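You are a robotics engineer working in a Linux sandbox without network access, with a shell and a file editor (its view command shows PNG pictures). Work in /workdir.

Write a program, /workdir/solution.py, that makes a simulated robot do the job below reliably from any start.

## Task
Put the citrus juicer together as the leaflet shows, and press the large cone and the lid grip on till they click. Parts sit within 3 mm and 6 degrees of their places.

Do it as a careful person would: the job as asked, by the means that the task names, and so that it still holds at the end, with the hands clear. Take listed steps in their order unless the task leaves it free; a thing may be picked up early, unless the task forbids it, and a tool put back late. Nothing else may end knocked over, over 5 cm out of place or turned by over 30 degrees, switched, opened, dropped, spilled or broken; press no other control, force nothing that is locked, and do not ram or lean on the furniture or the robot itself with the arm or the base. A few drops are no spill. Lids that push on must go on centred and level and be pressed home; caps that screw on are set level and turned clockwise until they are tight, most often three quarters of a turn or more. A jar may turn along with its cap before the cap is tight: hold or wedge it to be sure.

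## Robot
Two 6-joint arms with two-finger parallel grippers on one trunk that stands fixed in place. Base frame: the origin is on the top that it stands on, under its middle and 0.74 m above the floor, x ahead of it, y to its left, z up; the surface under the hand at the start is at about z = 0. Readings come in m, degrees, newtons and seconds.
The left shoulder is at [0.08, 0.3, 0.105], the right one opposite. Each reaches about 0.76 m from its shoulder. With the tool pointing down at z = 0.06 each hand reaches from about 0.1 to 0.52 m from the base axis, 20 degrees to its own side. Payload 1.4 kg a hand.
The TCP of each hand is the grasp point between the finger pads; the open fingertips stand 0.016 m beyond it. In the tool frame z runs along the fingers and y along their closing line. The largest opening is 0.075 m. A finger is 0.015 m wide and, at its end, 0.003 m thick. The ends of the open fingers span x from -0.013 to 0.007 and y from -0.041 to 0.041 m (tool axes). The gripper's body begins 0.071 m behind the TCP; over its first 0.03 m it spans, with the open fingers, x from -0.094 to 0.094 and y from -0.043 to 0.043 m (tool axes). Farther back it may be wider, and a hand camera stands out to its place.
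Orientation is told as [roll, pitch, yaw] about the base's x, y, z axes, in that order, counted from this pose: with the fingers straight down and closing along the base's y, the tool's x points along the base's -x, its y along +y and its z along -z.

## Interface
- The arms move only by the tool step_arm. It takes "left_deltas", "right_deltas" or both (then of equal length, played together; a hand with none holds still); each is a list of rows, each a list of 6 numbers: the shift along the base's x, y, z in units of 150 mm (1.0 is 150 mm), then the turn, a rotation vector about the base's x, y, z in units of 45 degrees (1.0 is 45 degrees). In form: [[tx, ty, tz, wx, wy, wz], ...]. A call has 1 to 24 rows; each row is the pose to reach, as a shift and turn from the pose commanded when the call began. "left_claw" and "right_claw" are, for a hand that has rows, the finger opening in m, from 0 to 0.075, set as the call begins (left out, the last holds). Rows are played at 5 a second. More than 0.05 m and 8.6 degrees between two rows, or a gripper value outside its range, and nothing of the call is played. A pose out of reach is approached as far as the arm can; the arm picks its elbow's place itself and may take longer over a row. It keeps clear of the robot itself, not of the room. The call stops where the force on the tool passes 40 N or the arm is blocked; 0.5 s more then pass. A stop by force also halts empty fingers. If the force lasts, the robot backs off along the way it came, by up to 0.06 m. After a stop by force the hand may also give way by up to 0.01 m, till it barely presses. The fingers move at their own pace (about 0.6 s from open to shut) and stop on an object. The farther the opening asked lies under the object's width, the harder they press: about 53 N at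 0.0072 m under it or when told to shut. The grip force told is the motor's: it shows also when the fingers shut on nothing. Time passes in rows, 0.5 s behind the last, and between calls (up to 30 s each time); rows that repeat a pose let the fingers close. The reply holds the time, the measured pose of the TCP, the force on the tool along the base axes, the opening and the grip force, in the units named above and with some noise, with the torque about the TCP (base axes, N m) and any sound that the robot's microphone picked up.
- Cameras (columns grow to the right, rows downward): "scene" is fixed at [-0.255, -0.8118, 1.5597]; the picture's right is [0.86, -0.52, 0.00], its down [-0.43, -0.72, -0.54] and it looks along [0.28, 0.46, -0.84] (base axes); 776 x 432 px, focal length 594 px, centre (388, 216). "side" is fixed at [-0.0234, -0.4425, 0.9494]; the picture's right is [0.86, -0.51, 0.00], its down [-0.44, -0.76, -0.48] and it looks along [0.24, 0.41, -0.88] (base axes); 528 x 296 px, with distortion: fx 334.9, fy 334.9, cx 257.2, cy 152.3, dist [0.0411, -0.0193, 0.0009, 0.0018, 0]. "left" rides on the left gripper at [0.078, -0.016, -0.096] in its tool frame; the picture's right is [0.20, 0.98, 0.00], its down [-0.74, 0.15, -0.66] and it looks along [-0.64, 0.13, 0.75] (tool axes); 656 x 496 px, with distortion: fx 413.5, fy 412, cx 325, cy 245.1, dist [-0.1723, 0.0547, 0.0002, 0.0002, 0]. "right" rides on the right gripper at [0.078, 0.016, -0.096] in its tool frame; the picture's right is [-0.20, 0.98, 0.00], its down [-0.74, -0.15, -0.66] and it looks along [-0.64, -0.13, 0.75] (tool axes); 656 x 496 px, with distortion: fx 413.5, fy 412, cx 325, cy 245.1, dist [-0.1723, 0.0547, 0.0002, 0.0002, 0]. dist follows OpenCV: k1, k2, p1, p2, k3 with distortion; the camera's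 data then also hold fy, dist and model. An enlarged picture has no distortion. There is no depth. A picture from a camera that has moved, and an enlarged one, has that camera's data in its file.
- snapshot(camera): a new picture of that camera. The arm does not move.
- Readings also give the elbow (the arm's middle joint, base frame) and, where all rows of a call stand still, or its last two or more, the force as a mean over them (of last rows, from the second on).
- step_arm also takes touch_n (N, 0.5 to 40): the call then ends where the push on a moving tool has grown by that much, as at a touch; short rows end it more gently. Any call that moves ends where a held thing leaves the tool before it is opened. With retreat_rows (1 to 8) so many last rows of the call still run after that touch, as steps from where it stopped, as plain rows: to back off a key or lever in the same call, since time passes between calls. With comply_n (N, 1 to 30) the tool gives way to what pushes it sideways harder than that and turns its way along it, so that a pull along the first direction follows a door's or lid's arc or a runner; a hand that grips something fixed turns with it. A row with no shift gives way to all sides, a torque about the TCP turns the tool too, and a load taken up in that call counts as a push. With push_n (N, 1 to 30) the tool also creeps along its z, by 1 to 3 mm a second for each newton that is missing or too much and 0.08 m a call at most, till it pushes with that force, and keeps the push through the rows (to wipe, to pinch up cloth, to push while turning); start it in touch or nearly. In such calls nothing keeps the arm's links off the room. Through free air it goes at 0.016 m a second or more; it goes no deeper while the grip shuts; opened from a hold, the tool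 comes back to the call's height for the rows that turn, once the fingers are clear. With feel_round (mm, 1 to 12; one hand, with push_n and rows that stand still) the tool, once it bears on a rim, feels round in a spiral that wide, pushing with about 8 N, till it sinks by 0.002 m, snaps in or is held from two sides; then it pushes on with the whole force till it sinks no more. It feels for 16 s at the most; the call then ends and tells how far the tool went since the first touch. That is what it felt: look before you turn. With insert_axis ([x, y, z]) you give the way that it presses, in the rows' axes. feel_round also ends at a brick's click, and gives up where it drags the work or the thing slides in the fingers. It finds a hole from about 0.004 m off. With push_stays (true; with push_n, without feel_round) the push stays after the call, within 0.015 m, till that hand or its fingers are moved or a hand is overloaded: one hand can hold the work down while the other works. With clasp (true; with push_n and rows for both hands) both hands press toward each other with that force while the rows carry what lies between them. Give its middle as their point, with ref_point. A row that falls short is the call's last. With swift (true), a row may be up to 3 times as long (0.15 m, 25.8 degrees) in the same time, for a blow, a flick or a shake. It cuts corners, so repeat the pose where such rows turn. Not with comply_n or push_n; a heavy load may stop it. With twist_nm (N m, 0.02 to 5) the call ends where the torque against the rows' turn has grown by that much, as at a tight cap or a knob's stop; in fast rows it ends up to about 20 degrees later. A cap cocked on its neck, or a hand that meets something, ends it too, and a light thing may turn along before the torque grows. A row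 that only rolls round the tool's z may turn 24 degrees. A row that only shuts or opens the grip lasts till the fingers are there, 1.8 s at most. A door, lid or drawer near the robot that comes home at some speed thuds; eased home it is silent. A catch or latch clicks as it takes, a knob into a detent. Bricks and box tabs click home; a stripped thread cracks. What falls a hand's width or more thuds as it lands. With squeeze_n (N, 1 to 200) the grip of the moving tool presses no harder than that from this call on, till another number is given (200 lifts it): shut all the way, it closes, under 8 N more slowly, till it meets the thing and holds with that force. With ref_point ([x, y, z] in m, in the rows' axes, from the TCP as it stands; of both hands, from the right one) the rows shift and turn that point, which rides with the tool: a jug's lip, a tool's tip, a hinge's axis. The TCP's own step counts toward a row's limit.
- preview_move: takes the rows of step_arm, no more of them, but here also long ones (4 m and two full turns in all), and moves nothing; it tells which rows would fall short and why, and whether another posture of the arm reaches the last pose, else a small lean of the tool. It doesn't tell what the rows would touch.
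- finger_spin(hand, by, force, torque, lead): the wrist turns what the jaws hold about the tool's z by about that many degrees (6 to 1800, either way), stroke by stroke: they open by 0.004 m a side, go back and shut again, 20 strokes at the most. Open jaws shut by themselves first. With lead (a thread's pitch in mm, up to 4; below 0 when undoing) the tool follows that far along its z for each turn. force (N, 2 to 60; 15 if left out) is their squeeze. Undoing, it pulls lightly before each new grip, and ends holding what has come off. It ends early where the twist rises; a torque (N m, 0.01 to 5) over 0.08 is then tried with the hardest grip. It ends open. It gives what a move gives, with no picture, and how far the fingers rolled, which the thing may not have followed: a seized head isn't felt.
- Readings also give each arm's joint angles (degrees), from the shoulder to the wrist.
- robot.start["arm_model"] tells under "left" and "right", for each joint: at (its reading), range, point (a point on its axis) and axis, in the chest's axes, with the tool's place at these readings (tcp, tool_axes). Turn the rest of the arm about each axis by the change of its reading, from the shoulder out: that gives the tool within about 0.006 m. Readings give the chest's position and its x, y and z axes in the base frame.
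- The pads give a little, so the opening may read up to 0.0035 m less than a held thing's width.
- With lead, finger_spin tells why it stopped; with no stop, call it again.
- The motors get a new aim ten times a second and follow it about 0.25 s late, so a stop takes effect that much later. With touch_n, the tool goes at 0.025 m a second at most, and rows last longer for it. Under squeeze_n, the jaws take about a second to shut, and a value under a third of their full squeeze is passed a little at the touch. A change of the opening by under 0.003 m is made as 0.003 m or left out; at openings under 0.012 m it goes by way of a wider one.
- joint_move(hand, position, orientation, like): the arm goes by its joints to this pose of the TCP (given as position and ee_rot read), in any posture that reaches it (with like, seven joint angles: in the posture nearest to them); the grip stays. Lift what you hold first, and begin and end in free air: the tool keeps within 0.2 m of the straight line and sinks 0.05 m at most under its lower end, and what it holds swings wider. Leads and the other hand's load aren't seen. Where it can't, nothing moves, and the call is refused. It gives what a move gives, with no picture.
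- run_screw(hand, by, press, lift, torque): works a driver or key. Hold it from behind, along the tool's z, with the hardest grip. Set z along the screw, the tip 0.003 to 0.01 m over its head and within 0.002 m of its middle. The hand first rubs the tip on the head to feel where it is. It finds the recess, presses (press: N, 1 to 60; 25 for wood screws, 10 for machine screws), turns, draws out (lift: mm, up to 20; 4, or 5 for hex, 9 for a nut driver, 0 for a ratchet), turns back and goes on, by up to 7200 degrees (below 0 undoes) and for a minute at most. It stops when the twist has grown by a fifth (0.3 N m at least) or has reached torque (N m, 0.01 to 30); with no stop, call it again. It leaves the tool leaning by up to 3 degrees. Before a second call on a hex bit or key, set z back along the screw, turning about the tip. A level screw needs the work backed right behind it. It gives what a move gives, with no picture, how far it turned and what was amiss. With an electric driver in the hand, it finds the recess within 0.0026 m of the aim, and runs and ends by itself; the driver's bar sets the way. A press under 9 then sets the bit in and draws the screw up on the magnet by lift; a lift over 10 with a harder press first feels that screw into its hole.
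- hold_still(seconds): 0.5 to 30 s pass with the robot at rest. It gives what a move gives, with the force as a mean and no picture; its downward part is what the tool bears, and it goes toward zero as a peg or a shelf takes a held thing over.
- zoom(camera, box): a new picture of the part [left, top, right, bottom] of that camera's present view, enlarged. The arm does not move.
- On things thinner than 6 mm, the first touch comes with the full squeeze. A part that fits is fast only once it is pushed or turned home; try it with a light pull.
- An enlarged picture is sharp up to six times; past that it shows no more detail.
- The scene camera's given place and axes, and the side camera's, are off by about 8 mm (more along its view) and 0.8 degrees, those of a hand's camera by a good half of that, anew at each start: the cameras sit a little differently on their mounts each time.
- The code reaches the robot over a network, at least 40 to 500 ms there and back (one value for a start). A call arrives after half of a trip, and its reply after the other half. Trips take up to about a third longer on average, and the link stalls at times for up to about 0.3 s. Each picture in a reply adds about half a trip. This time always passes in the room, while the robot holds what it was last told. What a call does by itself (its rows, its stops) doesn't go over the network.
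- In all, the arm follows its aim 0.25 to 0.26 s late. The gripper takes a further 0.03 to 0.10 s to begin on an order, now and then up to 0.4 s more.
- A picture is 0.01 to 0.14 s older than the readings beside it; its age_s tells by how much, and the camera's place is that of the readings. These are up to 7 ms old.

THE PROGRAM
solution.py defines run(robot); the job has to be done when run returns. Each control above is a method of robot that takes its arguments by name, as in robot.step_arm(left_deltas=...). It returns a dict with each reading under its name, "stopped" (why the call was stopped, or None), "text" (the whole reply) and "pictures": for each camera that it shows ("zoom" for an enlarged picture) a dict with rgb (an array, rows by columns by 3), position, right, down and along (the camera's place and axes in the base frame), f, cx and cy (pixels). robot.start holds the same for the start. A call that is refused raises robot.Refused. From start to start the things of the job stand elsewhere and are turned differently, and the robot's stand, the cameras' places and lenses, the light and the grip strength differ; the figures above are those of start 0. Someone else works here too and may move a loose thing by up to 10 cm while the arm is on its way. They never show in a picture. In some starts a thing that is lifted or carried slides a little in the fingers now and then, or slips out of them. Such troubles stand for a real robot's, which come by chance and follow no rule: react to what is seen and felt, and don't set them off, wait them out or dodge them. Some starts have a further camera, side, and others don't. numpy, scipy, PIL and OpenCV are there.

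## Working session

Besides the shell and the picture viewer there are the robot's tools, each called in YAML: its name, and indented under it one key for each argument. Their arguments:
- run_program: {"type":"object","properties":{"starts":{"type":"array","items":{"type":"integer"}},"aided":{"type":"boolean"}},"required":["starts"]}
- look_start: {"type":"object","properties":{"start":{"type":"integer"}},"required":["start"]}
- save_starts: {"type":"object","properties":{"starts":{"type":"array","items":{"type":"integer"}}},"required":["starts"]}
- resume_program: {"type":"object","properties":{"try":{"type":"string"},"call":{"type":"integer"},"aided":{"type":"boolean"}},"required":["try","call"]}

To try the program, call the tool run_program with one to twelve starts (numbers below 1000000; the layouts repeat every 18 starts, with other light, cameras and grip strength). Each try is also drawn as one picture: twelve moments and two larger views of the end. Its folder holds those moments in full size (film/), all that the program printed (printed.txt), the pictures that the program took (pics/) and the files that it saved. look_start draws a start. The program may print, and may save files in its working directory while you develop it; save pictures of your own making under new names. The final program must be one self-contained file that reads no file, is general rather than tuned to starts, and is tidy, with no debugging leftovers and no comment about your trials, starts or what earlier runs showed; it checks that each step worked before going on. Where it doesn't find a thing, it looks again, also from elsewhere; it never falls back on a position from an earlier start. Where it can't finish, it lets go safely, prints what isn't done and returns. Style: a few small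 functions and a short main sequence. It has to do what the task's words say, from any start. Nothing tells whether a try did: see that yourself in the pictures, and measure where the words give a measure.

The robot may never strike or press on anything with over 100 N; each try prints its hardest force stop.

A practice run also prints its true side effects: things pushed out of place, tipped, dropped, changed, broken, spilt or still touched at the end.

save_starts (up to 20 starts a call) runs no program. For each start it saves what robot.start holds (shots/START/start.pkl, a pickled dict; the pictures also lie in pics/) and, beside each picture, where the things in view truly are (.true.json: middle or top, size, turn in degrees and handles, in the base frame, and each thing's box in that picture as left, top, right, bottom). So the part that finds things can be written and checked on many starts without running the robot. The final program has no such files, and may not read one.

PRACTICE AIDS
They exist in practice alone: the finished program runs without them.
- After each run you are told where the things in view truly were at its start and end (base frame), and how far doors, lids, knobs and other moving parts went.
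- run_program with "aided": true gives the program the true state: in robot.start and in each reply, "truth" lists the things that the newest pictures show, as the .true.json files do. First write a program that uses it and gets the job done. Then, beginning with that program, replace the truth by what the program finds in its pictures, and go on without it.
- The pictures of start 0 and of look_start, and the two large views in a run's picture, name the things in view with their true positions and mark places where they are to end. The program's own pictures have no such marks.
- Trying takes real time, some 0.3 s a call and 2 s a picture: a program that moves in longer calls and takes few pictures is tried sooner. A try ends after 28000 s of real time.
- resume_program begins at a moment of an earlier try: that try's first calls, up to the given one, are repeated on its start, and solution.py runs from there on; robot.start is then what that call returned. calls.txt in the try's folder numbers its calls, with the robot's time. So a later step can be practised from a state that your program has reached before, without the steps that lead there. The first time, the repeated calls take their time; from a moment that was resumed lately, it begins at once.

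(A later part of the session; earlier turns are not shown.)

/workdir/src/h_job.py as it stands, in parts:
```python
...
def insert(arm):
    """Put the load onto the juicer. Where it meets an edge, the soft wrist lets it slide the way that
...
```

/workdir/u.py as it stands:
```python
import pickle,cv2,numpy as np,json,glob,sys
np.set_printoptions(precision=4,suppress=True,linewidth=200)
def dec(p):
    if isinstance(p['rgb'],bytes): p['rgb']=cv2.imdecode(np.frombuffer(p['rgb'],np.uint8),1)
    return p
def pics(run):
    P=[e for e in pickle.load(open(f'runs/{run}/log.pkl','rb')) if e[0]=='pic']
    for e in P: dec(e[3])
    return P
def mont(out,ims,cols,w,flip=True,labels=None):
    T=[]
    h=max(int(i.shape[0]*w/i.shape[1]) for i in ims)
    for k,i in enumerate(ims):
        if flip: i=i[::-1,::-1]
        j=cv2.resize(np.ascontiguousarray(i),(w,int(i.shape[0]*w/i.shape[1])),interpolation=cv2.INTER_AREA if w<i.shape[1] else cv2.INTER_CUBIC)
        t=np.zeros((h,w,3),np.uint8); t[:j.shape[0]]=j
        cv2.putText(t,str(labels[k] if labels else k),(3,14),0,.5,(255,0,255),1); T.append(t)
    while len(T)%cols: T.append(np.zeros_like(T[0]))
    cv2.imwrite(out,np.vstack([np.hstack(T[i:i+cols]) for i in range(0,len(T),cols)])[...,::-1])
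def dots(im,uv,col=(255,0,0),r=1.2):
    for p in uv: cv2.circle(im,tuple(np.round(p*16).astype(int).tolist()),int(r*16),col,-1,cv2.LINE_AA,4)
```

```bash
cd /workdir && cat runs/038_start246/pics/613_zoom.json | head -c 600; echo; cat > pm.py <<'E'
# pm.py run from to cols width : montage of the program's pictures
from u import *
import os,re
d=glob.glob(f'runs/{sys.argv[1]}*')[0]; a,b=int(sys.argv[2]),int(sys.argv[3])
T={int(l.split()[0]):l.split()[1] for l in open(d+'/calls.txt') if l[0].isdigit()}
fs=sorted([(int(os.path.basename(f).split('_')[0]),f) for f in glob.glob(d+'/pics/*.png')])
fs=[(n,f) for n,f in fs if a<=n<=b]
print([n for n,_ in fs])
ims=[cv2.imread(f) for _,f in fs]
ims=[(255*(im/max(np.percentile(im,99),60)).clip(0,1)**.7).astype(np.uint8) for im in ims]
mont('v/a.png',ims,int(sys.argv[4]),int(sys.argv[5]),labels=[f'{n} {T.get(n)}' for n,_ in fs])
E
python pm.py 038_start246 440 540 8 190; sed -n 440,540p runs/038_start246/calls.txt | awk '{printf "%s:%s%s ",$1,$2,substr($4,1,1)}'
```

```text
{"position": [0.1575, -0.1737, 0.2908], "right": [-0.6486, 0.7525, 0.1146], "down": [0.1602, -0.0123, 0.987], "along": [0.7441, 0.6585, -0.1126], "f": 1207.9, "cx": 361.3, "cy": 660.6, "age_s": 0.045}
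[442, 443, 447, 448, 452, 453, 457, 459, 461, 464, 472, 473, 476, 478, 480, 482, 484, 489, 494, 495, 496, 497, 498, 505, 506, 510, 511, 512, 513, 515, 516, 519, 520, 522, 523, 525, 526, 528, 529, 534, 535, 540]
440:897.8s 441:900.3s 442:900.4z 443:905.9s 444:909.9s 445:913.8s 446:916.9s 447:917.0z 448:917.3z 449:918.2z 450:919.0z 451:919.6z 452:923.9s 453:925.9s 454:928.0s 455:930.0s 456:932.1s 457:934.1s 458:934.3z 459:935.0z 460:937.4s 461:940.0s 462:942.3s 463:942.5z 464:943.0z 465:943.7z 466:944.1z 467:946.1s 468:946.3z 469:946.7z 470:948.9s 471:949.1z 472:949.5z 473:951.7s 474:951.9z 475:952.3z 476:954.4s 477:954.5z 478:955.0z 479:957.1s 480:957.3z 481:957.8z 482:959.8s 483:960.9s 484:962.8s 485:966.0s 486:966.1z 487:967.0z 488:971.0s 489:974.2s 490:979.6s 491:981.4s 492:981.6z 493:990.7s 494:990.9z 495:993.3s 496:993.5z 497:995.9s 498:996.0z 499:998.5s 500:1000.3s 501:1002.2s 502:1004.6s 503:1004.8z 504:1009.8s 505:1013.4s 506:1017.1s 507:1020.2s 508:1020.3z 509:1021.0z 510:1021.5z 511:1021.9z 512:1022.4z 513:1025.2s 514:1027.3s 515:1029.4s 516:1031.4s 517:1033.5s 518:1035.5s 519:1035.7z 520:1036.1z 521:1038.5s 522:1040.5s 523:1042.5s 524:1044.6s 525:1046.7s 526:1048.7s 527:1051.2s 528:1053.8s 529:1054.0z 530:1054.4z 531:1056.3s 532:1057.6s 533:1058.8s 534:1060.1s 535:1062.3s 536:1062.5z 537:1062.9z 538:1065.0s 539:1065.1z 540:1065.5z 
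```

View /workdir/v/a.png

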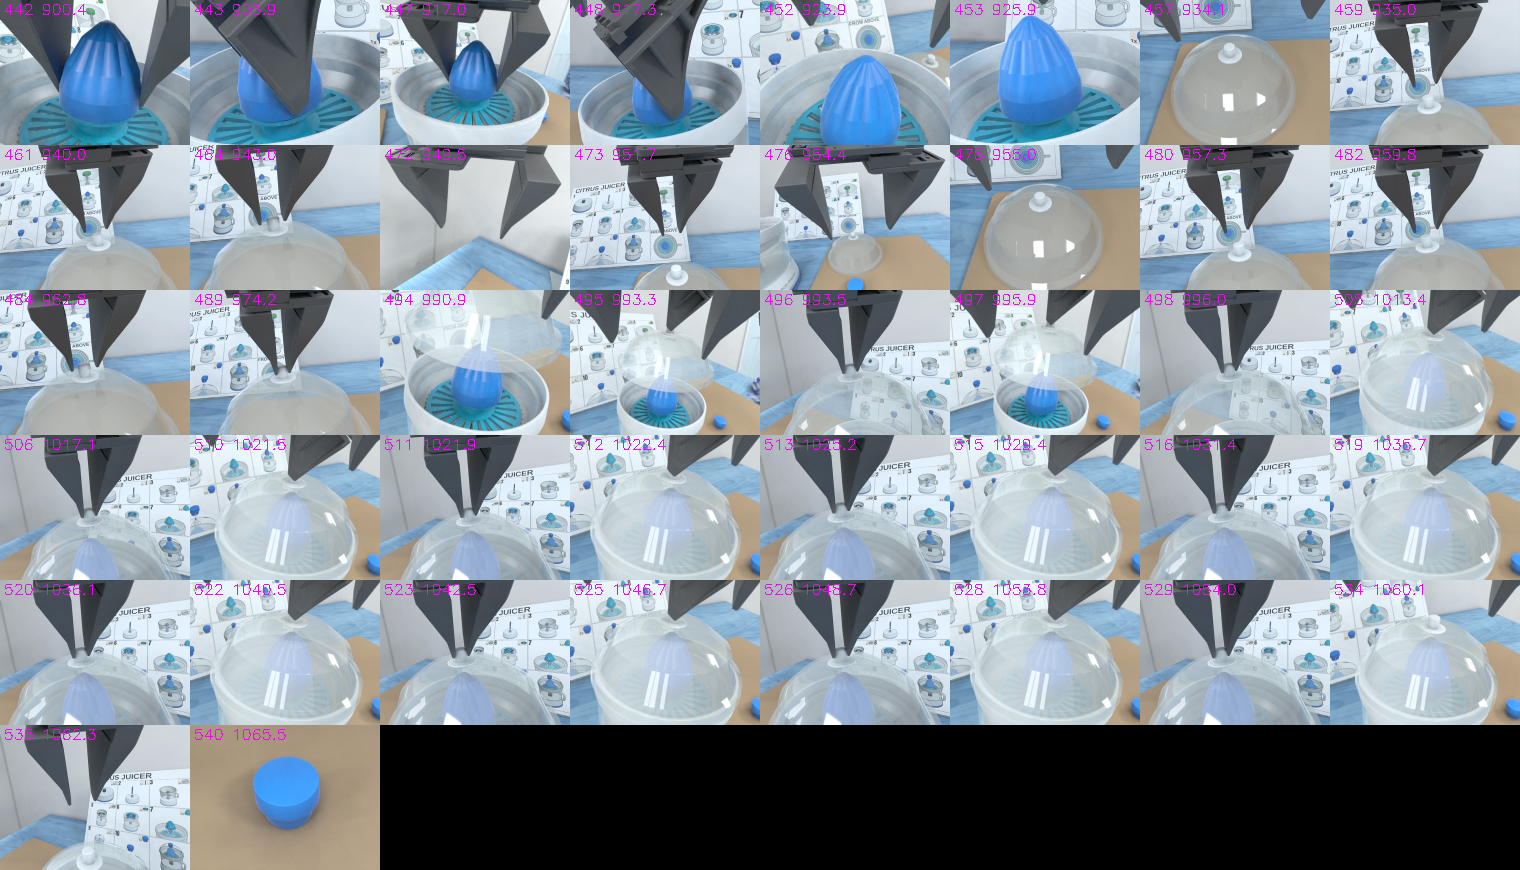

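```bash
cd /workdir && for s in 248 249 250; do ls runs/038_start$s/pics/*.png | sed 's/.*\///; s/_.*//' | sort -n | tail -1; done; python pm.py 038_start248 440 520 10 150 && cp v/a.png v/b.png && python pm.py 038_start249 480 570 10 150 && cp v/a.png v/c.png && python pm.py 038_start250 440 520 10 150
```

```text
618
661
614
[444, 445, 447, 448, 451, 452, 454, 455, 459, 460, 464, 469, 471, 473, 479, 483, 484, 489, 492, 496, 499, 501, 507, 513, 514, 515, 516, 517]
[486, 487, 489, 490, 492, 493, 495, 496, 498, 499, 502, 503, 508, 509, 513, 515, 517, 519, 527, 528, 531, 533, 535, 537, 539, 543, 549, 550, 551, 552, 553, 560, 561]
[443, 444, 448, 449, 453, 458, 460, 462, 466, 470, 471, 476, 479, 483, 485, 487, 491, 497, 498, 499, 500, 501, 504, 505, 509, 510, 511, 512, 514, 515, 517, 518, 520]
```

View /workdir/v/b.png

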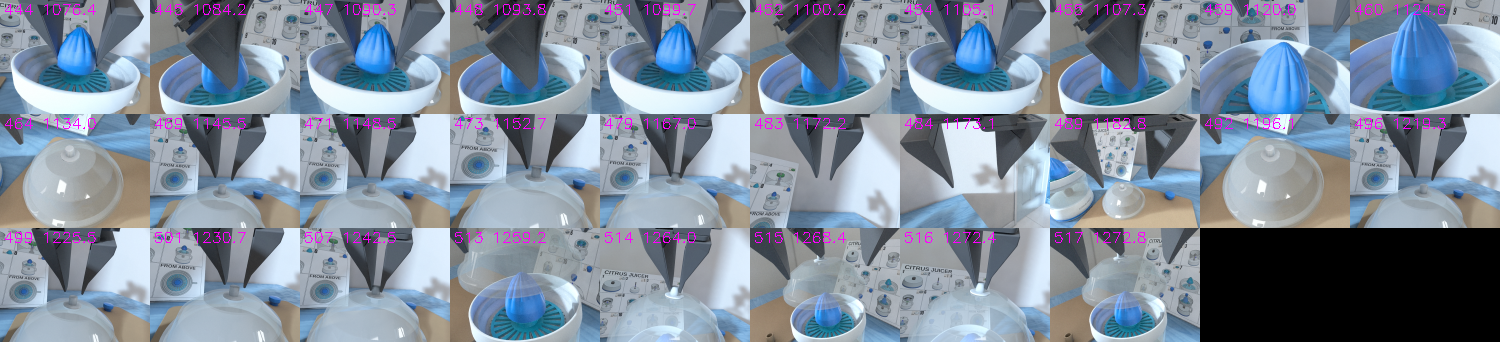

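View /workdir/v/c.png

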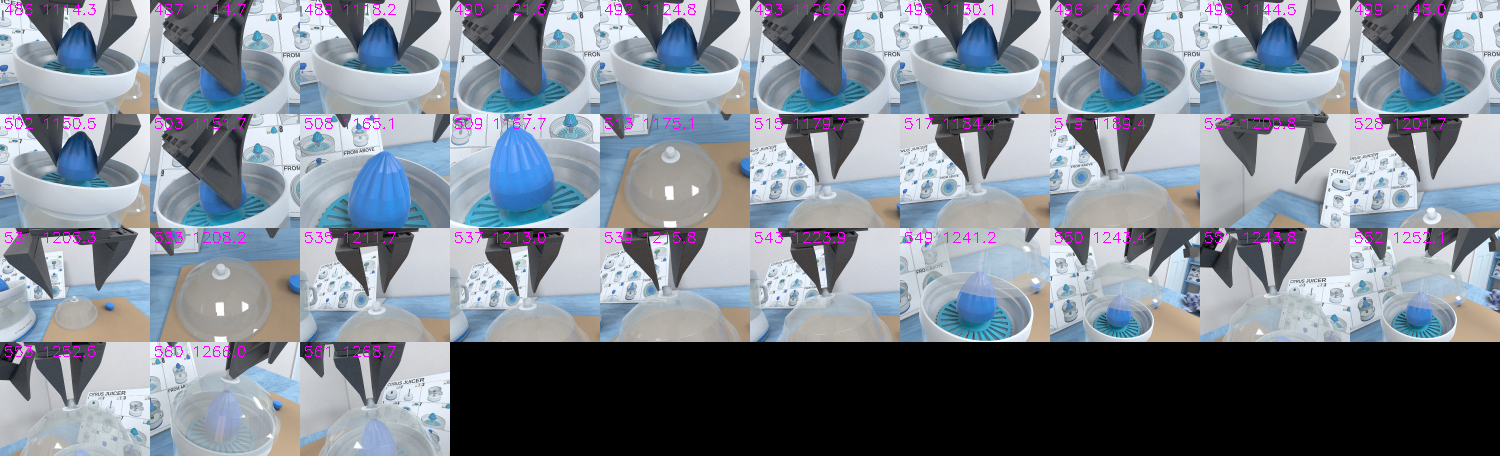

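View /workdir/v/a.png

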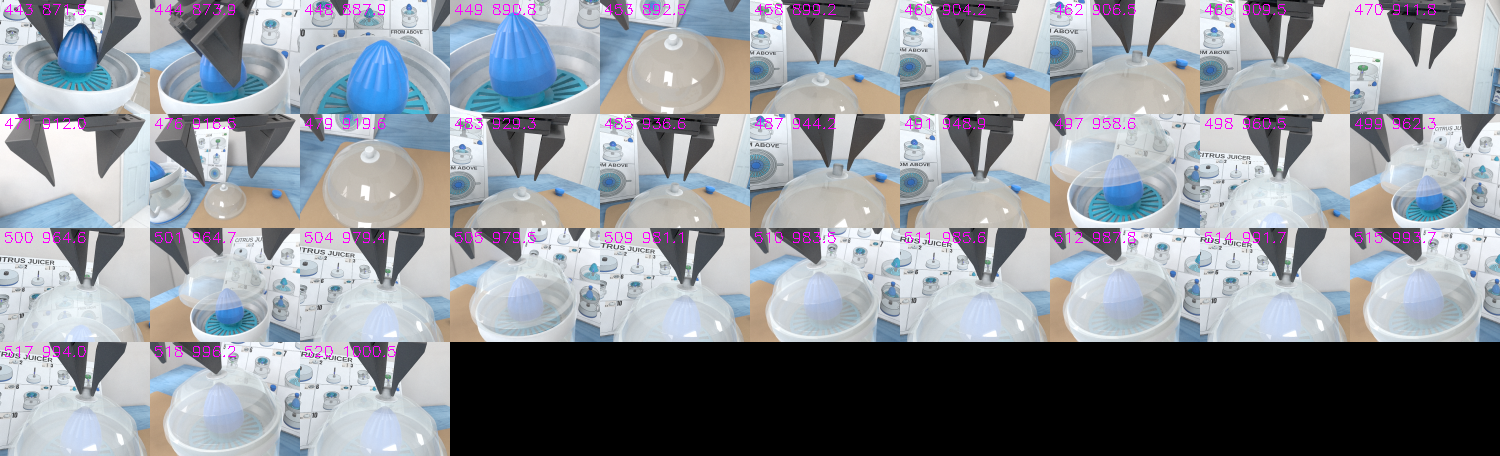

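```bash
cd /workdir && cat > /tmp/m.py <<'E'
import sys; sys.path.insert(0,'/workdir')
from u import *
L=[(248,479),(248,507),(250,466),(250,491),(246,464),(246,484),(249,519),(249,539)]
ims=[]
for s,n in L:
    f=glob.glob(f'runs/038_start{s}/pics/{n:03d}_*.png')[0]; im=cv2.imread(f); h,w=im.shape[:2]
    im=(255*(im/max(np.percentile(im,99),60)).clip(0,1)**.7).astype(np.uint8)
    ims.append(im[int(.25*h):int(.75*h),int(.25*w):int(.75*w)])
mont('v/a.png',ims,4,380,labels=[f'{s} {n}' for s,n in L])
E
python /tmp/m.py; grep -n -i "lid" src/b_*.py | cut -c1-200
```

```text
35:LID = Shape([(80.3, 0, 0), (83.25, .3, 1), (83.25, 10.2, 1), (76.2, 13.1, .5), (66, 40.3, .5), (40, 57.5, .5),
53:         Design('lid', LID, (0, .071, .0134), 'strainer', 'strainer', .1595, .1525, weight=1, gape=.011),
54:         Design('lid grip', GRIP, (0, .0165, .0323), 'lid', 'lid', .2265, .2135, click=True)]
62:FINGERS = [Solid(FINGER * [1, side, 1]) for side in (1, -1)]
```

View /workdir/v/a.png

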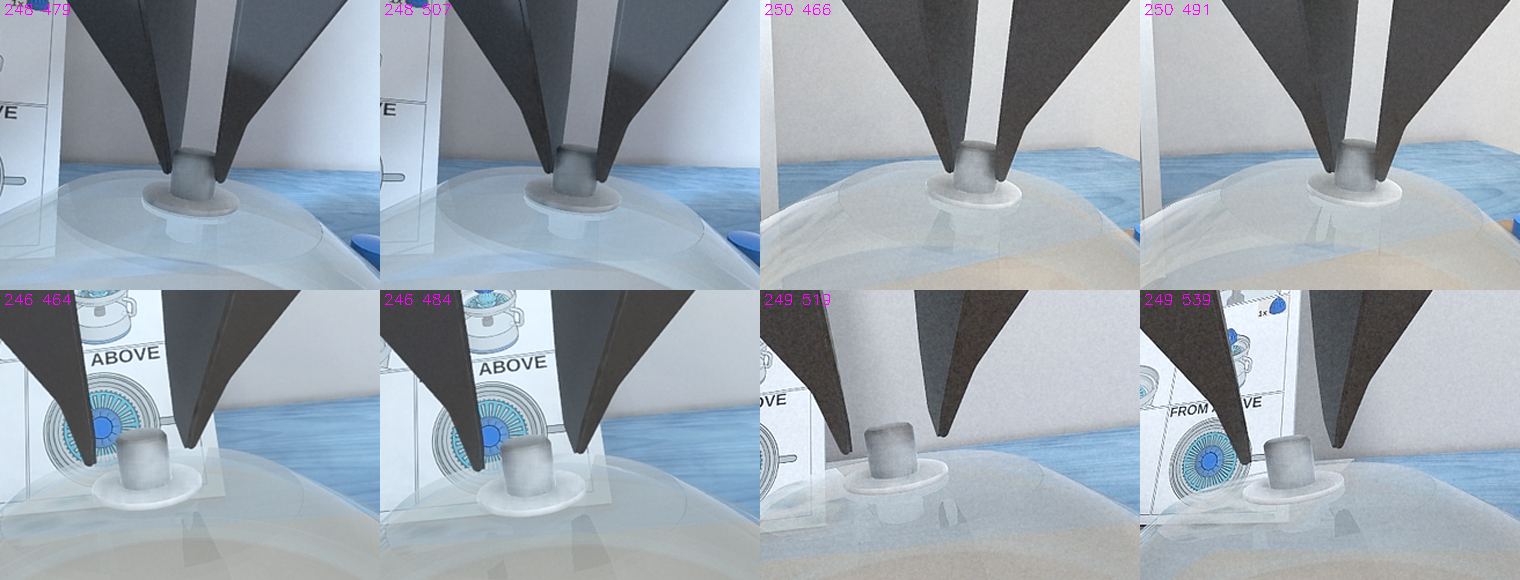

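```bash
cd /workdir && cmp solution.py final_038.py && grep -n -i -E "print\(|open\(|pickle|truth|trial|debug|TODO|earlier|practice|\bstarts?\b" solution.py | cut -c1-150; sed -n 1,32p solution.py; python pm.py 038_start247 205 262 10 150
```

```text
436:    """For trial moves of the edge points: the support by the best edge of the picture, and its offset."""
447:    for trials, scale in ((120, 1), (40, .3), (1, 0), (1, 0)):
454:        steps = RANDOM.normal(size=(trials, 6)) * scale * (np.arange(trials) > 0)[:, None]
595:        self.cell, self.name, self.lens = cell, name, cell.robot.start['pictures'][name]
711:    def __init__(self, start, side):
712:        model, chest = start['arm_model'][side], framed(start['chest axes'], start['chest position'])
753:        self.cell, self.side, self.chain = cell, side, Chain(cell.robot.start, side)
758:        self.read(cell.robot.start)
1032:def sweep(arm, start, end):
1034:    poses = arm.chain.forward(np.linspace(start, end, 11))[0]
1037:    return start + np.outer(eased(count), end - start)
1040:def ways(arm, start, goal):
1042:    corners = [[start, goal], [np.r_[start[0], goal[1:]], goal], [start, np.r_[goal[0], start[1:]]]]
1044:    for headings in ([(start[0] + goal[0]) / 2], [start[0]], [goal[0]], [start[0], goal[0]]):
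1047:        stops = [start, *route, goal]
1687:            print(f'{setback}; trying again')
1705:        print(f'{setback}. Not in place:', ', '.join(part.name for part in cell.steps if part not in cell.stack))
"""Put the citrus juicer together with two arms.

Every part is found by fitting its outline to the pictures of the hand cameras. One Kalman filter
holds the parts' poses and the errors of the arms' readings. One arm carries each part to the
juicer while the other watches from the side; the part is lined up by both cameras, lowered by
touch, and checked before the next one is fetched.
"""
import contextlib
import itertools
from collections import namedtuple

import cv2
import numpy as np
from numpy.linalg import inv, norm
from scipy.linalg import block_diag
from scipy.spatial import ConvexHull
from scipy.spatial.transform import Rotation

X, Y, Z = np.eye(3)
DEG = np.pi / 180
RANDOM = np.random.default_rng(0)


class Setback(Exception):
    """A step did not work out."""


# ---------------------------------------------------------------- geometry

def unit(v):
    return v / np.maximum(norm(v, axis=-1, keepdims=True), 1e-12)

[205, 206, 211, 212, 218, 223, 225, 227, 233, 237, 238, 239, 240, 241, 247, 248, 259, 260, 261, 262]
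```

View /workdir/v/a.png

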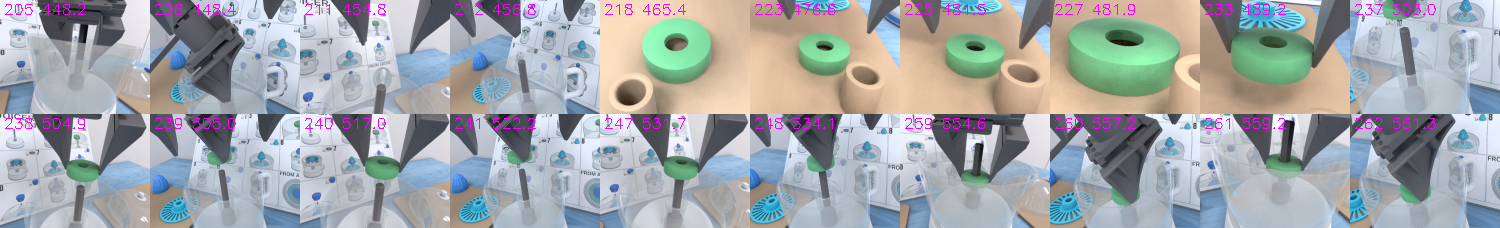

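```bash
cd /workdir && python pm.py 038_start247 263 310 8 190
```

```text
[267, 268, 273, 278, 280, 282, 286, 291, 292, 293, 294, 295, 302, 303]
```

View /workdir/v/a.png

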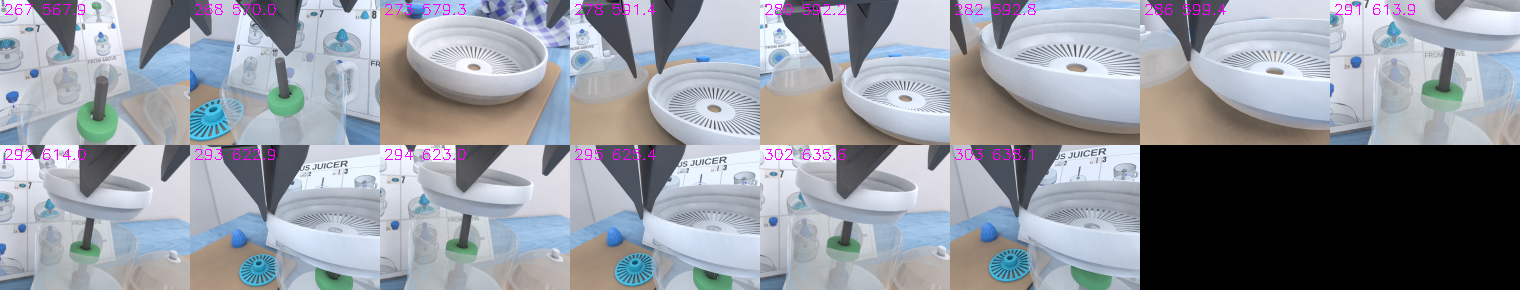

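run_program:
  starts: [252,253,254,255,256,257,258,259,260,261,262,263]

```text
start 252: the program ran to its end; ended at 1128 s after 613 calls; force stops 0; side effects: none; picture: runs/039_start252/film.png
truly, at the start (base frame, m): juicer motor base middle [0.399, -0.002, 0.038], turned -80.0 degrees; drive shaft middle [0.255, 0.159, 0.062], turned -85.0 degrees; juice jug middle [0.249, 0.348, 0.051], turned -111.0 degrees; green collar middle [0.325, 0.186, 0.015], turned 65.0 degrees; white strainer middle [0.297, -0.355, 0.028], turned -90.0 degrees; pulp disc middle [0.468, 0.221, 0.017], turned 10.0 degrees; small cone middle [0.202, -0.181, 0.03], turned 148.0 degrees; juicer lid middle [0.445, -0.21, 0.045], turned -90.0 degrees; large cone middle [0.418, 0.401, 0.037], turned -66.0 degrees; lid grip middle [0.445, -0.342, 0.019], turned -15.0 degrees; blue drying board middle [0.365, 0.288, 0.017], turned -85.0 degrees; blue drying board middle [0.375, -0.28, 0.004], turned -90.0 degrees; red napkin middle [0.308, -0.572, 0.021], its own corners [[0.313, -0.552, 0.001], [0.404, -0.596, 0.002], [0.371, -0.49, 0.001], [0.207, -0.534, 0.001]], 33% lying open; juicer leaflet middle [0.669, -0.011, 0.133], turned -90.0 degrees
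truly, at the end (base frame, m): juicer motor base middle [0.399, -0.002, 0.038], turned -80.0 degrees; drive shaft middle [0.399, -0.002, 0.109], turned -76.0 degrees; juice jug middle [0.383, -0.013, 0.098], turned -148.0 degrees; green collar middle [0.399, -0.003, 0.109], turned 35.0 degrees; white strainer middle [0.399, -0.002, 0.14], turned -33.0 degrees; pulp disc middle [0.398, -0.003, 0.132], turned -21.0 degrees; small cone middle [0.399, -0.002, 0.163], turned -136.0 degrees; juicer lid middle [0.4, -0.003, 0.19], turned -45.0 degrees; large cone middle [0.399, -0.002, 0.172], turned -125.0 degrees; lid grip middle [0.4, -0.003, 0.225], turned 42.0 degrees; blue drying board middle [0.375, -0.28, 0.004], turned -90.0 degrees; blue drying board middle [0.365, 0.288, 0.017], turned -85.0 degrees; red napkin middle [0.308, -0.572, 0.021], its own corners [[0.313, -0.552, 0.001], [0.404, -0.596, 0.002], [0.371, -0.49, 0.001], [0.207, -0.534, 0.001]], 33% lying open
the lid slipped out; trying again
the lid slipped out; trying again

start 253: the program ran to its end; ended at 1197 s after 557 calls; force stops 0; side effects: none; picture: runs/039_start253/film.png
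truly, at the start (base frame, m): juicer motor base middle [0.395, 0.005, 0.038], turned -96.0 degrees; drive shaft middle [0.254, 0.17, 0.062], turned -89.0 degrees; juice jug middle [0.247, 0.408, 0.051], turned -62.0 degrees; green collar middle [0.336, 0.231, 0.015], turned 12.0 degrees; white strainer middle [0.293, -0.342, 0.028], turned -90.0 degrees; pulp disc middle [0.439, 0.161, 0.017], turned 177.0 degrees; small cone middle [0.216, -0.173, 0.031], turned -147.0 degrees; juicer lid middle [0.44, -0.196, 0.045], turned -90.0 degrees; large cone middle [0.415, 0.349, 0.037], turned -130.0 degrees; lid grip middle [0.528, -0.453, 0.016], turned 1.0 degrees; blue drying board middle [0.372, 0.292, 0.017], turned -89.0 degrees; blue drying board middle [0.371, -0.266, 0.004], turned -90.0 degrees; red napkin middle [0.308, -0.572, 0.021], its own corners [[0.313, -0.552, 0.001], [0.404, -0.596, 0.002], [0.371, -0.49, 0.001], [0.207, -0.534, 0.001]], 33% lying open; juicer leaflet middle [0.665, -0.033, 0.133], turned -93.0 degrees
truly, at the end (base frame, m): juicer motor base middle [0.395, 0.005, 0.038], turned -96.0 degrees; drive shaft middle [0.395, 0.005, 0.109], turned -97.0 degrees; juice jug middle [0.379, -0.005, 0.098], turned -149.0 degrees; green collar middle [0.395, 0.006, 0.109], turned -14.0 degrees; white strainer middle [0.395, 0.006, 0.14], turned -33.0 degrees; pulp disc middle [0.395, 0.005, 0.132], turned 144.0 degrees; small cone middle [0.395, 0.004, 0.163], turned -97.0 degrees; juicer lid middle [0.395, 0.006, 0.19], turned -65.0 degrees; large cone middle [0.395, 0.004, 0.172], turned 180.0 degrees; lid grip middle [0.395, 0.006, 0.225], turned 47.0 degrees; blue drying board middle [0.372, 0.292, 0.017], turned -89.0 degrees;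 blue drying board middle [0.371, -0.266, 0.004], turned -90.0 degrees; red napkin middle [0.308, -0.572, 0.021], its own corners [[0.313, -0.552, 0.001], [0.404, -0.596, 0.002], [0.371, -0.49, 0.001], [0.207, -0.534, 0.001]], 33% lying open

start 254: the program ran to its end; ended at 998 s after 535 calls; force stops 0; side effects: none; picture: runs/039_start254/film.png
truly, at the start (base frame, m): juicer motor base middle [0.341, 0.015, 0.038], turned -10.0 degrees; drive shaft middle [0.247, 0.176, 0.062], turned -91.0 degrees; juice jug middle [0.239, 0.431, 0.051], turned -145.0 degrees; green collar middle [0.331, 0.25, 0.015], turned -131.0 degrees; white strainer middle [0.297, -0.355, 0.028], turned -90.0 degrees; pulp disc middle [0.462, 0.183, 0.017], turned 7.0 degrees; small cone middle [0.101, -0.123, 0.023], turned 151.0 degrees; juicer lid middle [0.445, -0.21, 0.045], turned -90.0 degrees; large cone middle [0.434, 0.392, 0.037], turned 112.0 degrees; lid grip middle [0.486, -0.334, 0.019], turned -73.0 degrees; blue drying board middle [0.369, 0.294, 0.017], turned -91.0 degrees; blue drying board middle [0.375, -0.28, 0.004], turned -90.0 degrees; red napkin middle [0.308, -0.572, 0.021], its own corners [[0.313, -0.552, 0.001], [0.404, -0.596, 0.002], [0.371, -0.49, 0.001], [0.207, -0.534, 0.001]], 33% lying open; juicer leaflet middle [0.672, 0.073, 0.133], turned -91.0 degrees
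truly, at the end (base frame, m): juicer motor base middle [0.341, 0.015, 0.038], turned -10.0 degrees; drive shaft middle [0.342, 0.015, 0.109], turned -71.0 degrees; juice jug middle [0.328, 0.027, 0.098], turned 137.0 degrees; green collar middle [0.342, 0.014, 0.109], turned -163.0 degrees; white strainer middle [0.342, 0.014, 0.14], turned -33.0 degrees; pulp disc middle [0.342, 0.014, 0.132], turned -18.0 degrees; small cone middle [0.342, 0.015, 0.163], turned 169.0 degrees; juicer lid middle [0.342, 0.014, 0.19], turned -61.0 degrees; large cone middle [0.342, 0.015, 0.172], turned 64.0 degrees; lid grip middle [0.342, 0.014, 0.225], turned -24.0 degrees; blue drying board middle [0.375, -0.28, 0.004], turned -90.0 degrees; blue drying board middle [0.369, 0.294, 0.017], turned -91.0 degrees; red napkin middle [0.308, -0.572, 0.021], its own corners [[0.313, -0.552, 0.001], [0.404, -0.596, 0.002], [0.371, -0.49, 0.001], [0.207, -0.534, 0.001]], 33% lying open

start 255: the program ran to its end; ended at 1387 s after 597 calls; force stops 0; side effects: none; picture: runs/039_start255/film.png
truly, at the start (base frame, m): juicer motor base middle [0.332, -0.038, 0.038], turned -100.0 degrees; drive shaft middle [0.18, 0.141, 0.062], turned -94.0 degrees; juice jug middle [0.24, 0.361, 0.051], turned -16.0 degrees; green collar middle [0.275, 0.19, 0.015], turned -138.0 degrees; white strainer middle [0.228, -0.41, 0.028], turned -91.0 degrees; pulp disc middle [0.384, 0.167, 0.017], turned 83.0 degrees; small cone middle [0.15, -0.197, 0.031], turned -19.0 degrees; juicer lid middle [0.379, -0.268, 0.045], turned -91.0 degrees; large cone middle [0.495, 0.325, 0.034], turned 78.0 degrees; lid grip middle [0.437, -0.414, 0.019], turned 98.0 degrees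; blue drying board middle [0.308, 0.252, 0.017], turned -94.0 degrees; blue drying board middle [0.307, -0.336, 0.004], turned -91.0 degrees; juicer leaflet middle [0.612, -0.014, 0.133], turned -89.0 degrees; red napkin middle [0.258, -0.622, 0.021], its own corners [[0.263, -0.602, 0.001], [0.354, -0.646, 0.002], [0.321, -0.54, 0.001], [0.157, -0.584, 0.001]], 33% lying open
truly, at the end (base frame, m): juicer motor base middle [0.332, -0.038, 0.038], turned -100.0 degrees; drive shaft middle [0.331, -0.038, 0.109], turned -103.0 degrees; juice jug middle [0.323, -0.055, 0.098], turned -117.0 degrees; green collar middle [0.331, -0.037, 0.109], turned -164.0 degrees; white strainer middle [0.331, -0.037, 0.14], turned -28.0 degrees; pulp disc middle [0.331, -0.037, 0.132], turned 51.0 degrees; small cone middle [0.331, -0.038, 0.163], turned -45.0 degrees; juicer lid middle [0.331, -0.036, 0.19], turned -55.0 degrees; large cone middle [0.331, -0.038, 0.172], turned 30.0 degrees; lid grip middle [0.331, -0.036, 0.225], turned 159.0 degrees; blue drying board middle [0.307, -0.336, 0.004], turned -91.0 degrees; blue drying board middle [0.308, 0.252, 0.017], turned -94.0 degrees; red napkin middle [0.258, -0.622, 0.021], its own corners [[0.263, -0.602, 0.001], [0.354, -0.646, 0.002], [0.321, -0.54, 0.001], [0.157, -0.584, 0.001]], 33% lying open

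start 256: the program ran to its end; ended at 1051 s after 533 calls; force stops 0; side effects: none; picture: runs/039_start256/film.png
truly, at the start (base frame, m): juicer motor base middle [0.364, -0.011, 0.038], turned -85.0 degrees; drive shaft middle [0.233, 0.163, 0.062], turned -93.0 degrees; juice jug middle [0.269, 0.397, 0.051], turned -24.0 degrees; green collar middle [0.316, 0.2, 0.015], turned 11.0 degrees; white strainer middle [0.297, -0.355, 0.028], turned -90.0 degrees; pulp disc middle [0.445, 0.182, 0.017], turned -93.0 degrees; small cone middle [0.192, -0.147, 0.028], turned -143.0 degrees; juicer lid middle [0.445, -0.21, 0.045], turned -90.0 degrees; large cone middle [0.504, 0.304, 0.037], turned 8.0 degrees; lid grip middle [0.554, -0.381, 0.015], turned 113.0 degrees; blue drying board middle [0.36, 0.277, 0.017], turned -93.0 degrees; blue drying board middle [0.375, -0.28, 0.004], turned -90.0 degrees; red napkin middle [0.308, -0.572, 0.021], its own corners [[0.313, -0.552, 0.001], [0.404, -0.596, 0.002], [0.371, -0.49, 0.001], [0.207, -0.534, 0.001]], 33% lying open; juicer leaflet middle [0.653, -0.013, 0.133], turned -90.0 degrees
truly, at the end (base frame, m): juicer motor base middle [0.364, -0.011, 0.038], turned -85.0 degrees; drive shaft middle [0.365, -0.012, 0.109], turned -148.0 degrees; juice jug middle [0.357, -0.03, 0.098], turned -113.0 degrees; green collar middle [0.365, -0.012, 0.109], turned -15.0 degrees; white strainer middle [0.365, -0.012, 0.14], turned -29.0 degrees; pulp disc middle [0.364, -0.012, 0.132], turned -123.0 degrees; small cone middle [0.364, -0.012, 0.163], turned -90.0 degrees; juicer lid middle [0.364, -0.012, 0.19], turned -57.0 degrees; large cone middle [0.364, -0.012, 0.172], turned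 -29.0 degrees; lid grip middle [0.364, -0.012, 0.225], turned 154.0 degrees; blue drying board middle [0.36, 0.277, 0.017], turned -93.0 degrees; blue drying board middle [0.375, -0.28, 0.004], turned -90.0 degrees; red napkin middle [0.308, -0.572, 0.021], its own corners [[0.313, -0.552, 0.001], [0.404, -0.596, 0.002], [0.371, -0.49, 0.001], [0.207, -0.534, 0.001]], 33% lying open

start 257: the program ran to its end; ended at 1501 s after 641 calls; force stops 0; side effects: none; picture: runs/039_start257/film.png
truly, at the start (base frame, m): juicer motor base middle [0.409, 0.009, 0.038], turned 179.0 degrees; drive shaft middle [0.255, 0.16, 0.062], turned -90.0 degrees; juice jug middle [0.249, 0.368, 0.051], turned 121.0 degrees; green collar middle [0.345, 0.137, 0.015], turned 111.0 degrees; white strainer middle [0.287, -0.338, 0.028], turned -89.0 degrees; pulp disc middle [0.465, 0.19, 0.017], turned -90.0 degrees; small cone middle [0.148, -0.134, 0.023], turned 88.0 degrees; juicer lid middle [0.432, -0.19, 0.045], turned -89.0 degrees; large cone middle [0.558, 0.294, 0.034], turned 105.0 degrees; lid grip middle [0.448, -0.466, 0.011], turned 165.0 degrees; blue drying board middle [0.375, 0.28, 0.017], turned -90.0 degrees; blue drying board middle [0.364, -0.261, 0.004], turned -89.0 degrees; red napkin middle [0.308, -0.572, 0.021], its own corners [[0.313, -0.552, 0.001], [0.404, -0.596, 0.002], [0.371, -0.49, 0.001], [0.207, -0.534, 0.001]], 33% lying open; juicer leaflet middle [0.669, 0.004, 0.133], turned -88.0 degrees
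truly, at the end (base frame, m): juicer motor base middle [0.409, 0.009, 0.038], turned 179.0 degrees; drive shaft middle [0.409, 0.008, 0.109], turned -63.0 degrees; juice jug middle [0.423, 0.021, 0.098], turned 43.0 degrees; green collar middle [0.409, 0.009, 0.109], turned 121.0 degrees; white strainer middle [0.409, 0.009, 0.14], turned -33.0 degrees; pulp disc middle [0.409, 0.009, 0.132], turned -126.0 degrees; small cone middle [0.409, 0.009, 0.163], turned 117.0 degrees; juicer lid middle [0.409, 0.009, 0.19], turned -61.0 degrees; large cone middle [0.409, 0.009, 0.172], turned 58.0 degrees; lid grip middle [0.409, 0.009, 0.225], turned 64.0 degrees; blue drying board middle [0.364, -0.261, 0.004], turned -89.0 degrees; blue drying board middle [0.375, 0.28, 0.017], turned -90.0 degrees; red napkin middle [0.308, -0.572, 0.021], its own corners [[0.313, -0.552, 0.001], [0.404, -0.596, 0.002], [0.371, -0.49, 0.001], [0.207, -0.534, 0.001]], 33% lying open

start 258: the program ran to its end; ended at 1122 s after 573 calls; force stops 0; side effects: none; picture: runs/039_start258/film.png
truly, at the start (base frame, m): juicer motor base middle [0.411, 0.145, 0.038], turned -90.0 degrees; drive shaft middle [0.245, 0.286, 0.062], turned -91.0 degrees; juice jug middle [0.222, 0.498, 0.051], turned 36.0 degrees; green collar middle [0.315, 0.337, 0.015], turned -104.0 degrees; white strainer middle [0.282, -0.211, 0.028], turned -89.0 degrees; pulp disc middle [0.456, 0.313, 0.017], turned -91.0 degrees; small cone middle [0.209, -0.035, 0.031], turned -146.0 degrees; juicer lid middle [0.428, -0.064, 0.045], turned -89.0 degrees; large cone middle [0.507, 0.451, 0.037], turned 133.0 degrees; lid grip middle [0.412, -0.213, 0.019], turned 48.0 degrees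; blue drying board middle [0.367, 0.404, 0.017], turned -91.0 degrees; blue drying board middle [0.359, -0.135, 0.004], turned -89.0 degrees; red napkin middle [0.308, -0.472, 0.021], its own corners [[0.313, -0.452, 0.001], [0.404, -0.496, 0.002], [0.371, -0.39, 0.001], [0.207, -0.434, 0.001]], 33% lying open; juicer leaflet middle [0.655, 0.132, 0.133], turned -92.0 degrees
truly, at the end (base frame, m): juicer motor base middle [0.411, 0.145, 0.038], turned -90.0 degrees; drive shaft middle [0.411, 0.144, 0.109], turned -90.0 degrees; juice jug middle [0.424, 0.129, 0.098], turned -50.0 degrees; green collar middle [0.412, 0.144, 0.109], turned -138.0 degrees; white strainer middle [0.412, 0.144, 0.14], turned -53.0 degrees; pulp disc middle [0.412, 0.144, 0.132], turned -121.0 degrees; small cone middle [0.412, 0.144, 0.163], turned -90.0 degrees; juicer lid middle [0.412, 0.143, 0.19], turned -69.0 degrees; large cone middle [0.412, 0.144, 0.172], turned 87.0 degrees; lid grip middle [0.412, 0.143, 0.225], turned 82.0 degrees; red napkin middle [0.308, -0.472, 0.021], its own corners [[0.313, -0.452, 0.001], [0.404, -0.496, 0.002], [0.371, -0.39, 0.001], [0.207, -0.434, 0.001]], 33% lying open; blue drying board middle [0.367, 0.404, 0.017], turned -91.0 degrees; blue drying board middle [0.359, -0.135, 0.004], turned -89.0 degrees

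start 259: the program ran to its end; ended at 1241 s after 550 calls; force stops 0; side effects: none; picture: runs/039_start259/film.png
truly, at the start (base frame, m): juicer motor base middle [0.372, 0.056, 0.038], turned -86.0 degrees; drive shaft middle [0.255, 0.21, 0.062], turned -90.0 degrees; juice jug middle [0.273, 0.431, 0.051], turned -133.0 degrees; green collar middle [0.343, 0.225, 0.015], turned 83.0 degrees; white strainer middle [0.264, -0.276, 0.028], turned 176.0 degrees; pulp disc middle [0.465, 0.24, 0.017], turned -90.0 degrees; small cone middle [0.226, -0.075, 0.031], turned -170.0 degrees; juicer lid middle [0.445, -0.16, 0.045], turned -90.0 degrees; large cone middle [0.515, 0.375, 0.037], turned -94.0 degrees; lid grip middle [0.511, -0.392, 0.019], turned 169.0 degrees; blue drying board middle [0.375, 0.33, 0.017], turned -90.0 degrees; blue drying board middle [0.375, -0.23, 0.004], turned -90.0 degrees; red napkin middle [0.308, -0.522, 0.021], its own corners [[0.313, -0.502, 0.001], [0.404, -0.546, 0.002], [0.371, -0.44, 0.001], [0.207, -0.484, 0.001]], 33% lying open; juicer leaflet middle [0.658, 0.053, 0.133], turned -92.0 degrees
truly, at the end (base frame, m): juicer motor base middle [0.372, 0.056, 0.038], turned -86.0 degrees; drive shaft middle [0.372, 0.056, 0.109], turned -86.0 degrees; juice jug middle [0.354, 0.063, 0.098], turned 157.0 degrees; green collar middle [0.371, 0.056, 0.109], turned 53.0 degrees; white strainer middle [0.372, 0.057, 0.14], turned -140.0 degrees; pulp disc middle [0.371, 0.056, 0.132], turned -105.0 degrees; small cone middle [0.372, 0.056, 0.163], turned -146.0 degrees; juicer lid middle [0.372, 0.057, 0.19], turned -59.0 degrees; large cone middle [0.372, 0.056, 0.172], turned -153.0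 degrees; lid grip middle [0.372, 0.057, 0.225], turned -133.0 degrees; red napkin middle [0.308, -0.522, 0.021], its own corners [[0.313, -0.502, 0.001], [0.404, -0.546, 0.002], [0.371, -0.44, 0.001], [0.207, -0.484, 0.001]], 33% lying open; blue drying board middle [0.375, 0.33, 0.017], turned -90.0 degrees; blue drying board middle [0.375, -0.23, 0.004], turned -90.0 degrees
the pulp disc slipped out; trying again

start 260: the program ran to its end; ended at 1035 s after 511 calls; force stops 0; side effects: none; picture: runs/039_start260/film.png
truly, at the start (base frame, m): juicer motor base middle [0.36, -0.098, 0.038], turned -89.0 degrees; drive shaft middle [0.255, 0.06, 0.062], turned -90.0 degrees; juice jug middle [0.245, 0.301, 0.051], turned 146.0 degrees; green collar middle [0.348, 0.135, 0.015], turned 131.0 degrees; white strainer middle [0.265, -0.452, 0.028], turned -95.0 degrees; pulp disc middle [0.465, 0.09, 0.017], turned -90.0 degrees; small cone middle [0.139, 0.02, 0.023], turned -163.0 degrees; juicer lid middle [0.425, -0.32, 0.045], turned -95.0 degrees; large cone middle [0.532, 0.273, 0.037], turned 41.0 degrees; lid grip middle [0.387, -0.508, 0.019], turned -62.0 degrees; blue drying board middle [0.375, 0.18, 0.017], turned -90.0 degrees; blue drying board middle [0.349, -0.384, 0.004], turned -95.0 degrees; juicer leaflet middle [0.663, -0.079, 0.133], turned -90.0 degrees; red napkin middle [0.308, -0.672, 0.021], its own corners [[0.313, -0.652, 0.001], [0.404, -0.696, 0.002], [0.371, -0.59, 0.001], [0.207, -0.634, 0.001]], 33% lying open
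truly, at the end (base frame, m): juicer motor base middle [0.36, -0.098, 0.038], turned -89.0 degrees; drive shaft middle [0.361, -0.098, 0.109], turned -87.0 degrees; juice jug middle [0.371, -0.082, 0.098], turned 57.0 degrees; green collar middle [0.361, -0.098, 0.109], turned 107.0 degrees; white strainer middle [0.36, -0.098, 0.14], turned -37.0 degrees; pulp disc middle [0.36, -0.097, 0.132], turned -119.0 degrees; small cone middle [0.361, -0.098, 0.163], turned 153.0 degrees; juicer lid middle [0.361, -0.098, 0.19], turned -66.0 degrees; large cone middle [0.361, -0.098, 0.172], turned -16.0 degrees; lid grip middle [0.361, -0.098, 0.225], turned -9.0 degrees; blue drying board middle [0.349, -0.384, 0.004], turned -95.0 degrees; blue drying board middle [0.375, 0.18, 0.017], turned -90.0 degrees; red napkin middle [0.308, -0.672, 0.021], its own corners [[0.313, -0.652, 0.001], [0.404, -0.696, 0.002], [0.371, -0.59, 0.001], [0.207, -0.634, 0.001]], 33% lying open

start 261: the program ran to its end; ended at 1498 s after 604 calls; force stops 0; side effects: none; picture: runs/039_start261/film.png
truly, at the start (base frame, m): juicer motor base middle [0.444, 0.066, 0.038], turned -84.0 degrees; drive shaft middle [0.24, 0.216, 0.062], turned -86.0 degrees; juice jug middle [0.286, 0.427, 0.051], turned -6.0 degrees; green collar middle [0.344, 0.215, 0.015], turned 68.0 degrees; white strainer middle [0.297, -0.305, 0.028], turned -90.0 degrees; pulp disc middle [0.447, 0.259, 0.017], turned -86.0 degrees; small cone middle [0.126, -0.093, 0.023], turned -147.0 degrees; juicer lid middle [0.445, -0.16, 0.045], turned -90.0 degrees; large cone middle [0.473, 0.377, 0.037], turned 81.0 degrees; lid grip middle [0.562, -0.282, 0.015], turned -105.0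 degrees; blue drying board middle [0.352, 0.343, 0.017], turned -86.0 degrees; blue drying board middle [0.375, -0.23, 0.004], turned -90.0 degrees; red napkin middle [0.308, -0.522, 0.021], its own corners [[0.313, -0.502, 0.001], [0.404, -0.546, 0.002], [0.371, -0.44, 0.001], [0.207, -0.484, 0.001]], 33% lying open; juicer leaflet middle [0.676, 0.092, 0.133], turned -91.0 degrees
truly, at the end (base frame, m): juicer motor base middle [0.444, 0.066, 0.038], turned -84.0 degrees; drive shaft middle [0.445, 0.066, 0.109], turned -83.0 degrees; juice jug middle [0.453, 0.048, 0.098], turned -64.0 degrees; green collar middle [0.445, 0.065, 0.109], turned 55.0 degrees; white strainer middle [0.445, 0.066, 0.14], turned -38.0 degrees; pulp disc middle [0.445, 0.065, 0.132], turned -112.0 degrees; small cone middle [0.445, 0.066, 0.163], turned -83.0 degrees; juicer lid middle [0.446, 0.067, 0.19], turned -72.0 degrees; large cone middle [0.445, 0.066, 0.172], turned 17.0 degrees; lid grip middle [0.446, 0.067, 0.225], turned -66.0 degrees; red napkin middle [0.308, -0.522, 0.021], its own corners [[0.313, -0.502, 0.001], [0.404, -0.546, 0.002], [0.371, -0.44, 0.001], [0.207, -0.484, 0.001]], 33% lying open; blue drying board middle [0.352, 0.343, 0.017], turned -86.0 degrees; blue drying board middle [0.375, -0.23, 0.004], turned -90.0 degrees
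the large cone is not where it was; trying again

start 262: the program ran to its end; ended at 1311 s after 657 calls; force stops 0; side effects: none; picture: runs/039_start262/film.png
truly, at the start (base frame, m): juicer motor base middle [0.459, 0.004, 0.038], turned 93.0 degrees; drive shaft middle [0.235, 0.182, 0.062], turned -92.0 degrees; juice jug middle [0.288, 0.339, 0.051], turned 88.0 degrees; green collar middle [0.336, 0.18, 0.015], turned -47.0 degrees; white strainer middle [0.297, -0.355, 0.028], turned -90.0 degrees; pulp disc middle [0.446, 0.205, 0.017], turned -92.0 degrees; small cone middle [0.141, -0.184, 0.023], turned 90.0 degrees; juicer lid middle [0.445, -0.21, 0.045], turned -90.0 degrees; large cone middle [0.473, 0.4, 0.037], turned 65.0 degrees; lid grip middle [0.49, -0.384, 0.019], turned -66.0 degrees; blue drying board middle [0.359, 0.298, 0.017], turned -92.0 degrees; blue drying board middle [0.375, -0.28, 0.004], turned -90.0 degrees; red napkin middle [0.308, -0.572, 0.021], its own corners [[0.313, -0.552, 0.001], [0.404, -0.596, 0.002], [0.371, -0.49, 0.001], [0.207, -0.534, 0.001]], 33% lying open; juicer leaflet middle [0.66, 0.022, 0.133], turned -92.0 degrees
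truly, at the end (base frame, m): juicer motor base middle [0.459, 0.004, 0.038], turned 93.0 degrees; drive shaft middle [0.459, 0.003, 0.109], turned -86.0 degrees; juice jug middle [0.471, 0.018, 0.098], turned 50.0 degrees; green collar middle [0.458, 0.003, 0.109], turned -62.0 degrees; white strainer middle [0.459, 0.003, 0.14], turned -32.0 degrees; pulp disc middle [0.459, 0.002, 0.132], turned -102.0 degrees; small cone middle [0.459, 0.002, 0.163], turned 155.0 degrees; juicer lid middle [0.458, 0.003, 0.19], turned -62.0 degrees; large cone middle [0.459, 0.002, 0.172], turned 17.0 degrees; lid grip middle [0.458, 0.003, 0.225], turned -10.0 degrees; blue drying board middle [0.359, 0.298, 0.017], turned -92.0 degrees; blue drying board middle [0.375, -0.28, 0.004], turned -90.0 degrees; red napkin middle [0.308, -0.572, 0.021], its own corners [[0.313, -0.552, 0.001], [0.404, -0.596, 0.002], [0.371, -0.49, 0.001], [0.207, -0.534, 0.001]], 33% lying open
the large cone slipped out; trying again
the large cone is not where it was; trying again

start 263: the program ran to its end; ended at 1224 s after 585 calls; force stops 0; side effects: none; picture: runs/039_start263/film.png
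truly, at the start (base frame, m): juicer motor base middle [0.392, 0.1, 0.038], turned 179.0 degrees; drive shaft middle [0.223, 0.268, 0.062], turned -96.0 degrees; juice jug middle [0.232, 0.481, 0.051], turned 132.0 degrees; green collar middle [0.288, 0.272, 0.015], turned -17.0 degrees; white strainer middle [0.297, -0.255, 0.028], turned -90.0 degrees; pulp disc middle [0.386, 0.268, 0.017], turned 86.0 degrees; small cone middle [0.115, -0.04, 0.023], turned 86.0 degrees; juicer lid middle [0.445, -0.11, 0.045], turned -90.0 degrees; large cone middle [0.482, 0.432, 0.037], turned -56.0 degrees; lid grip middle [0.489, -0.304, 0.019], turned 89.0 degrees; blue drying board middle [0.355, 0.375, 0.017], turned -96.0 degrees; blue drying board middle [0.375, -0.18, 0.004], turned -90.0 degrees; red napkin middle [0.308, -0.472, 0.021], its own corners [[0.313, -0.452, 0.001], [0.404, -0.496, 0.002], [0.371, -0.39, 0.001], [0.207, -0.434, 0.001]], 33% lying open; juicer leaflet middle [0.668, 0.095, 0.133], turned -88.0 degrees
truly, at the end (base frame, m): juicer motor base middle [0.392, 0.1, 0.038], turned 179.0 degrees; drive shaft middle [0.392, 0.1, 0.109], turned -118.0 degrees; juice jug middle [0.402, 0.116, 0.098], turned 61.0 degrees; green collar middle [0.392, 0.1, 0.109], turned -29.0 degrees; white strainer middle [0.392, 0.099, 0.14], turned -70.0 degrees; pulp disc middle [0.392, 0.099, 0.132], turned 49.0 degrees; small cone middle [0.391, 0.1, 0.163], turned 122.0 degrees; juicer lid middle [0.392, 0.1, 0.19], turned -73.0 degrees; large cone middle [0.391, 0.1, 0.172], turned -112.0 degrees; lid grip middle [0.392, 0.1, 0.225], turned 135.0 degrees; red napkin middle [0.308, -0.472, 0.021], its own corners [[0.313, -0.452, 0.001], [0.404,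 -0.496, 0.002], [0.371, -0.39, 0.001], [0.207, -0.434, 0.001]], 33% lying open; blue drying board middle [0.355, 0.375, 0.017], turned -96.0 degrees; blue drying board middle [0.375, -0.18, 0.004], turned -90.0 degrees
```

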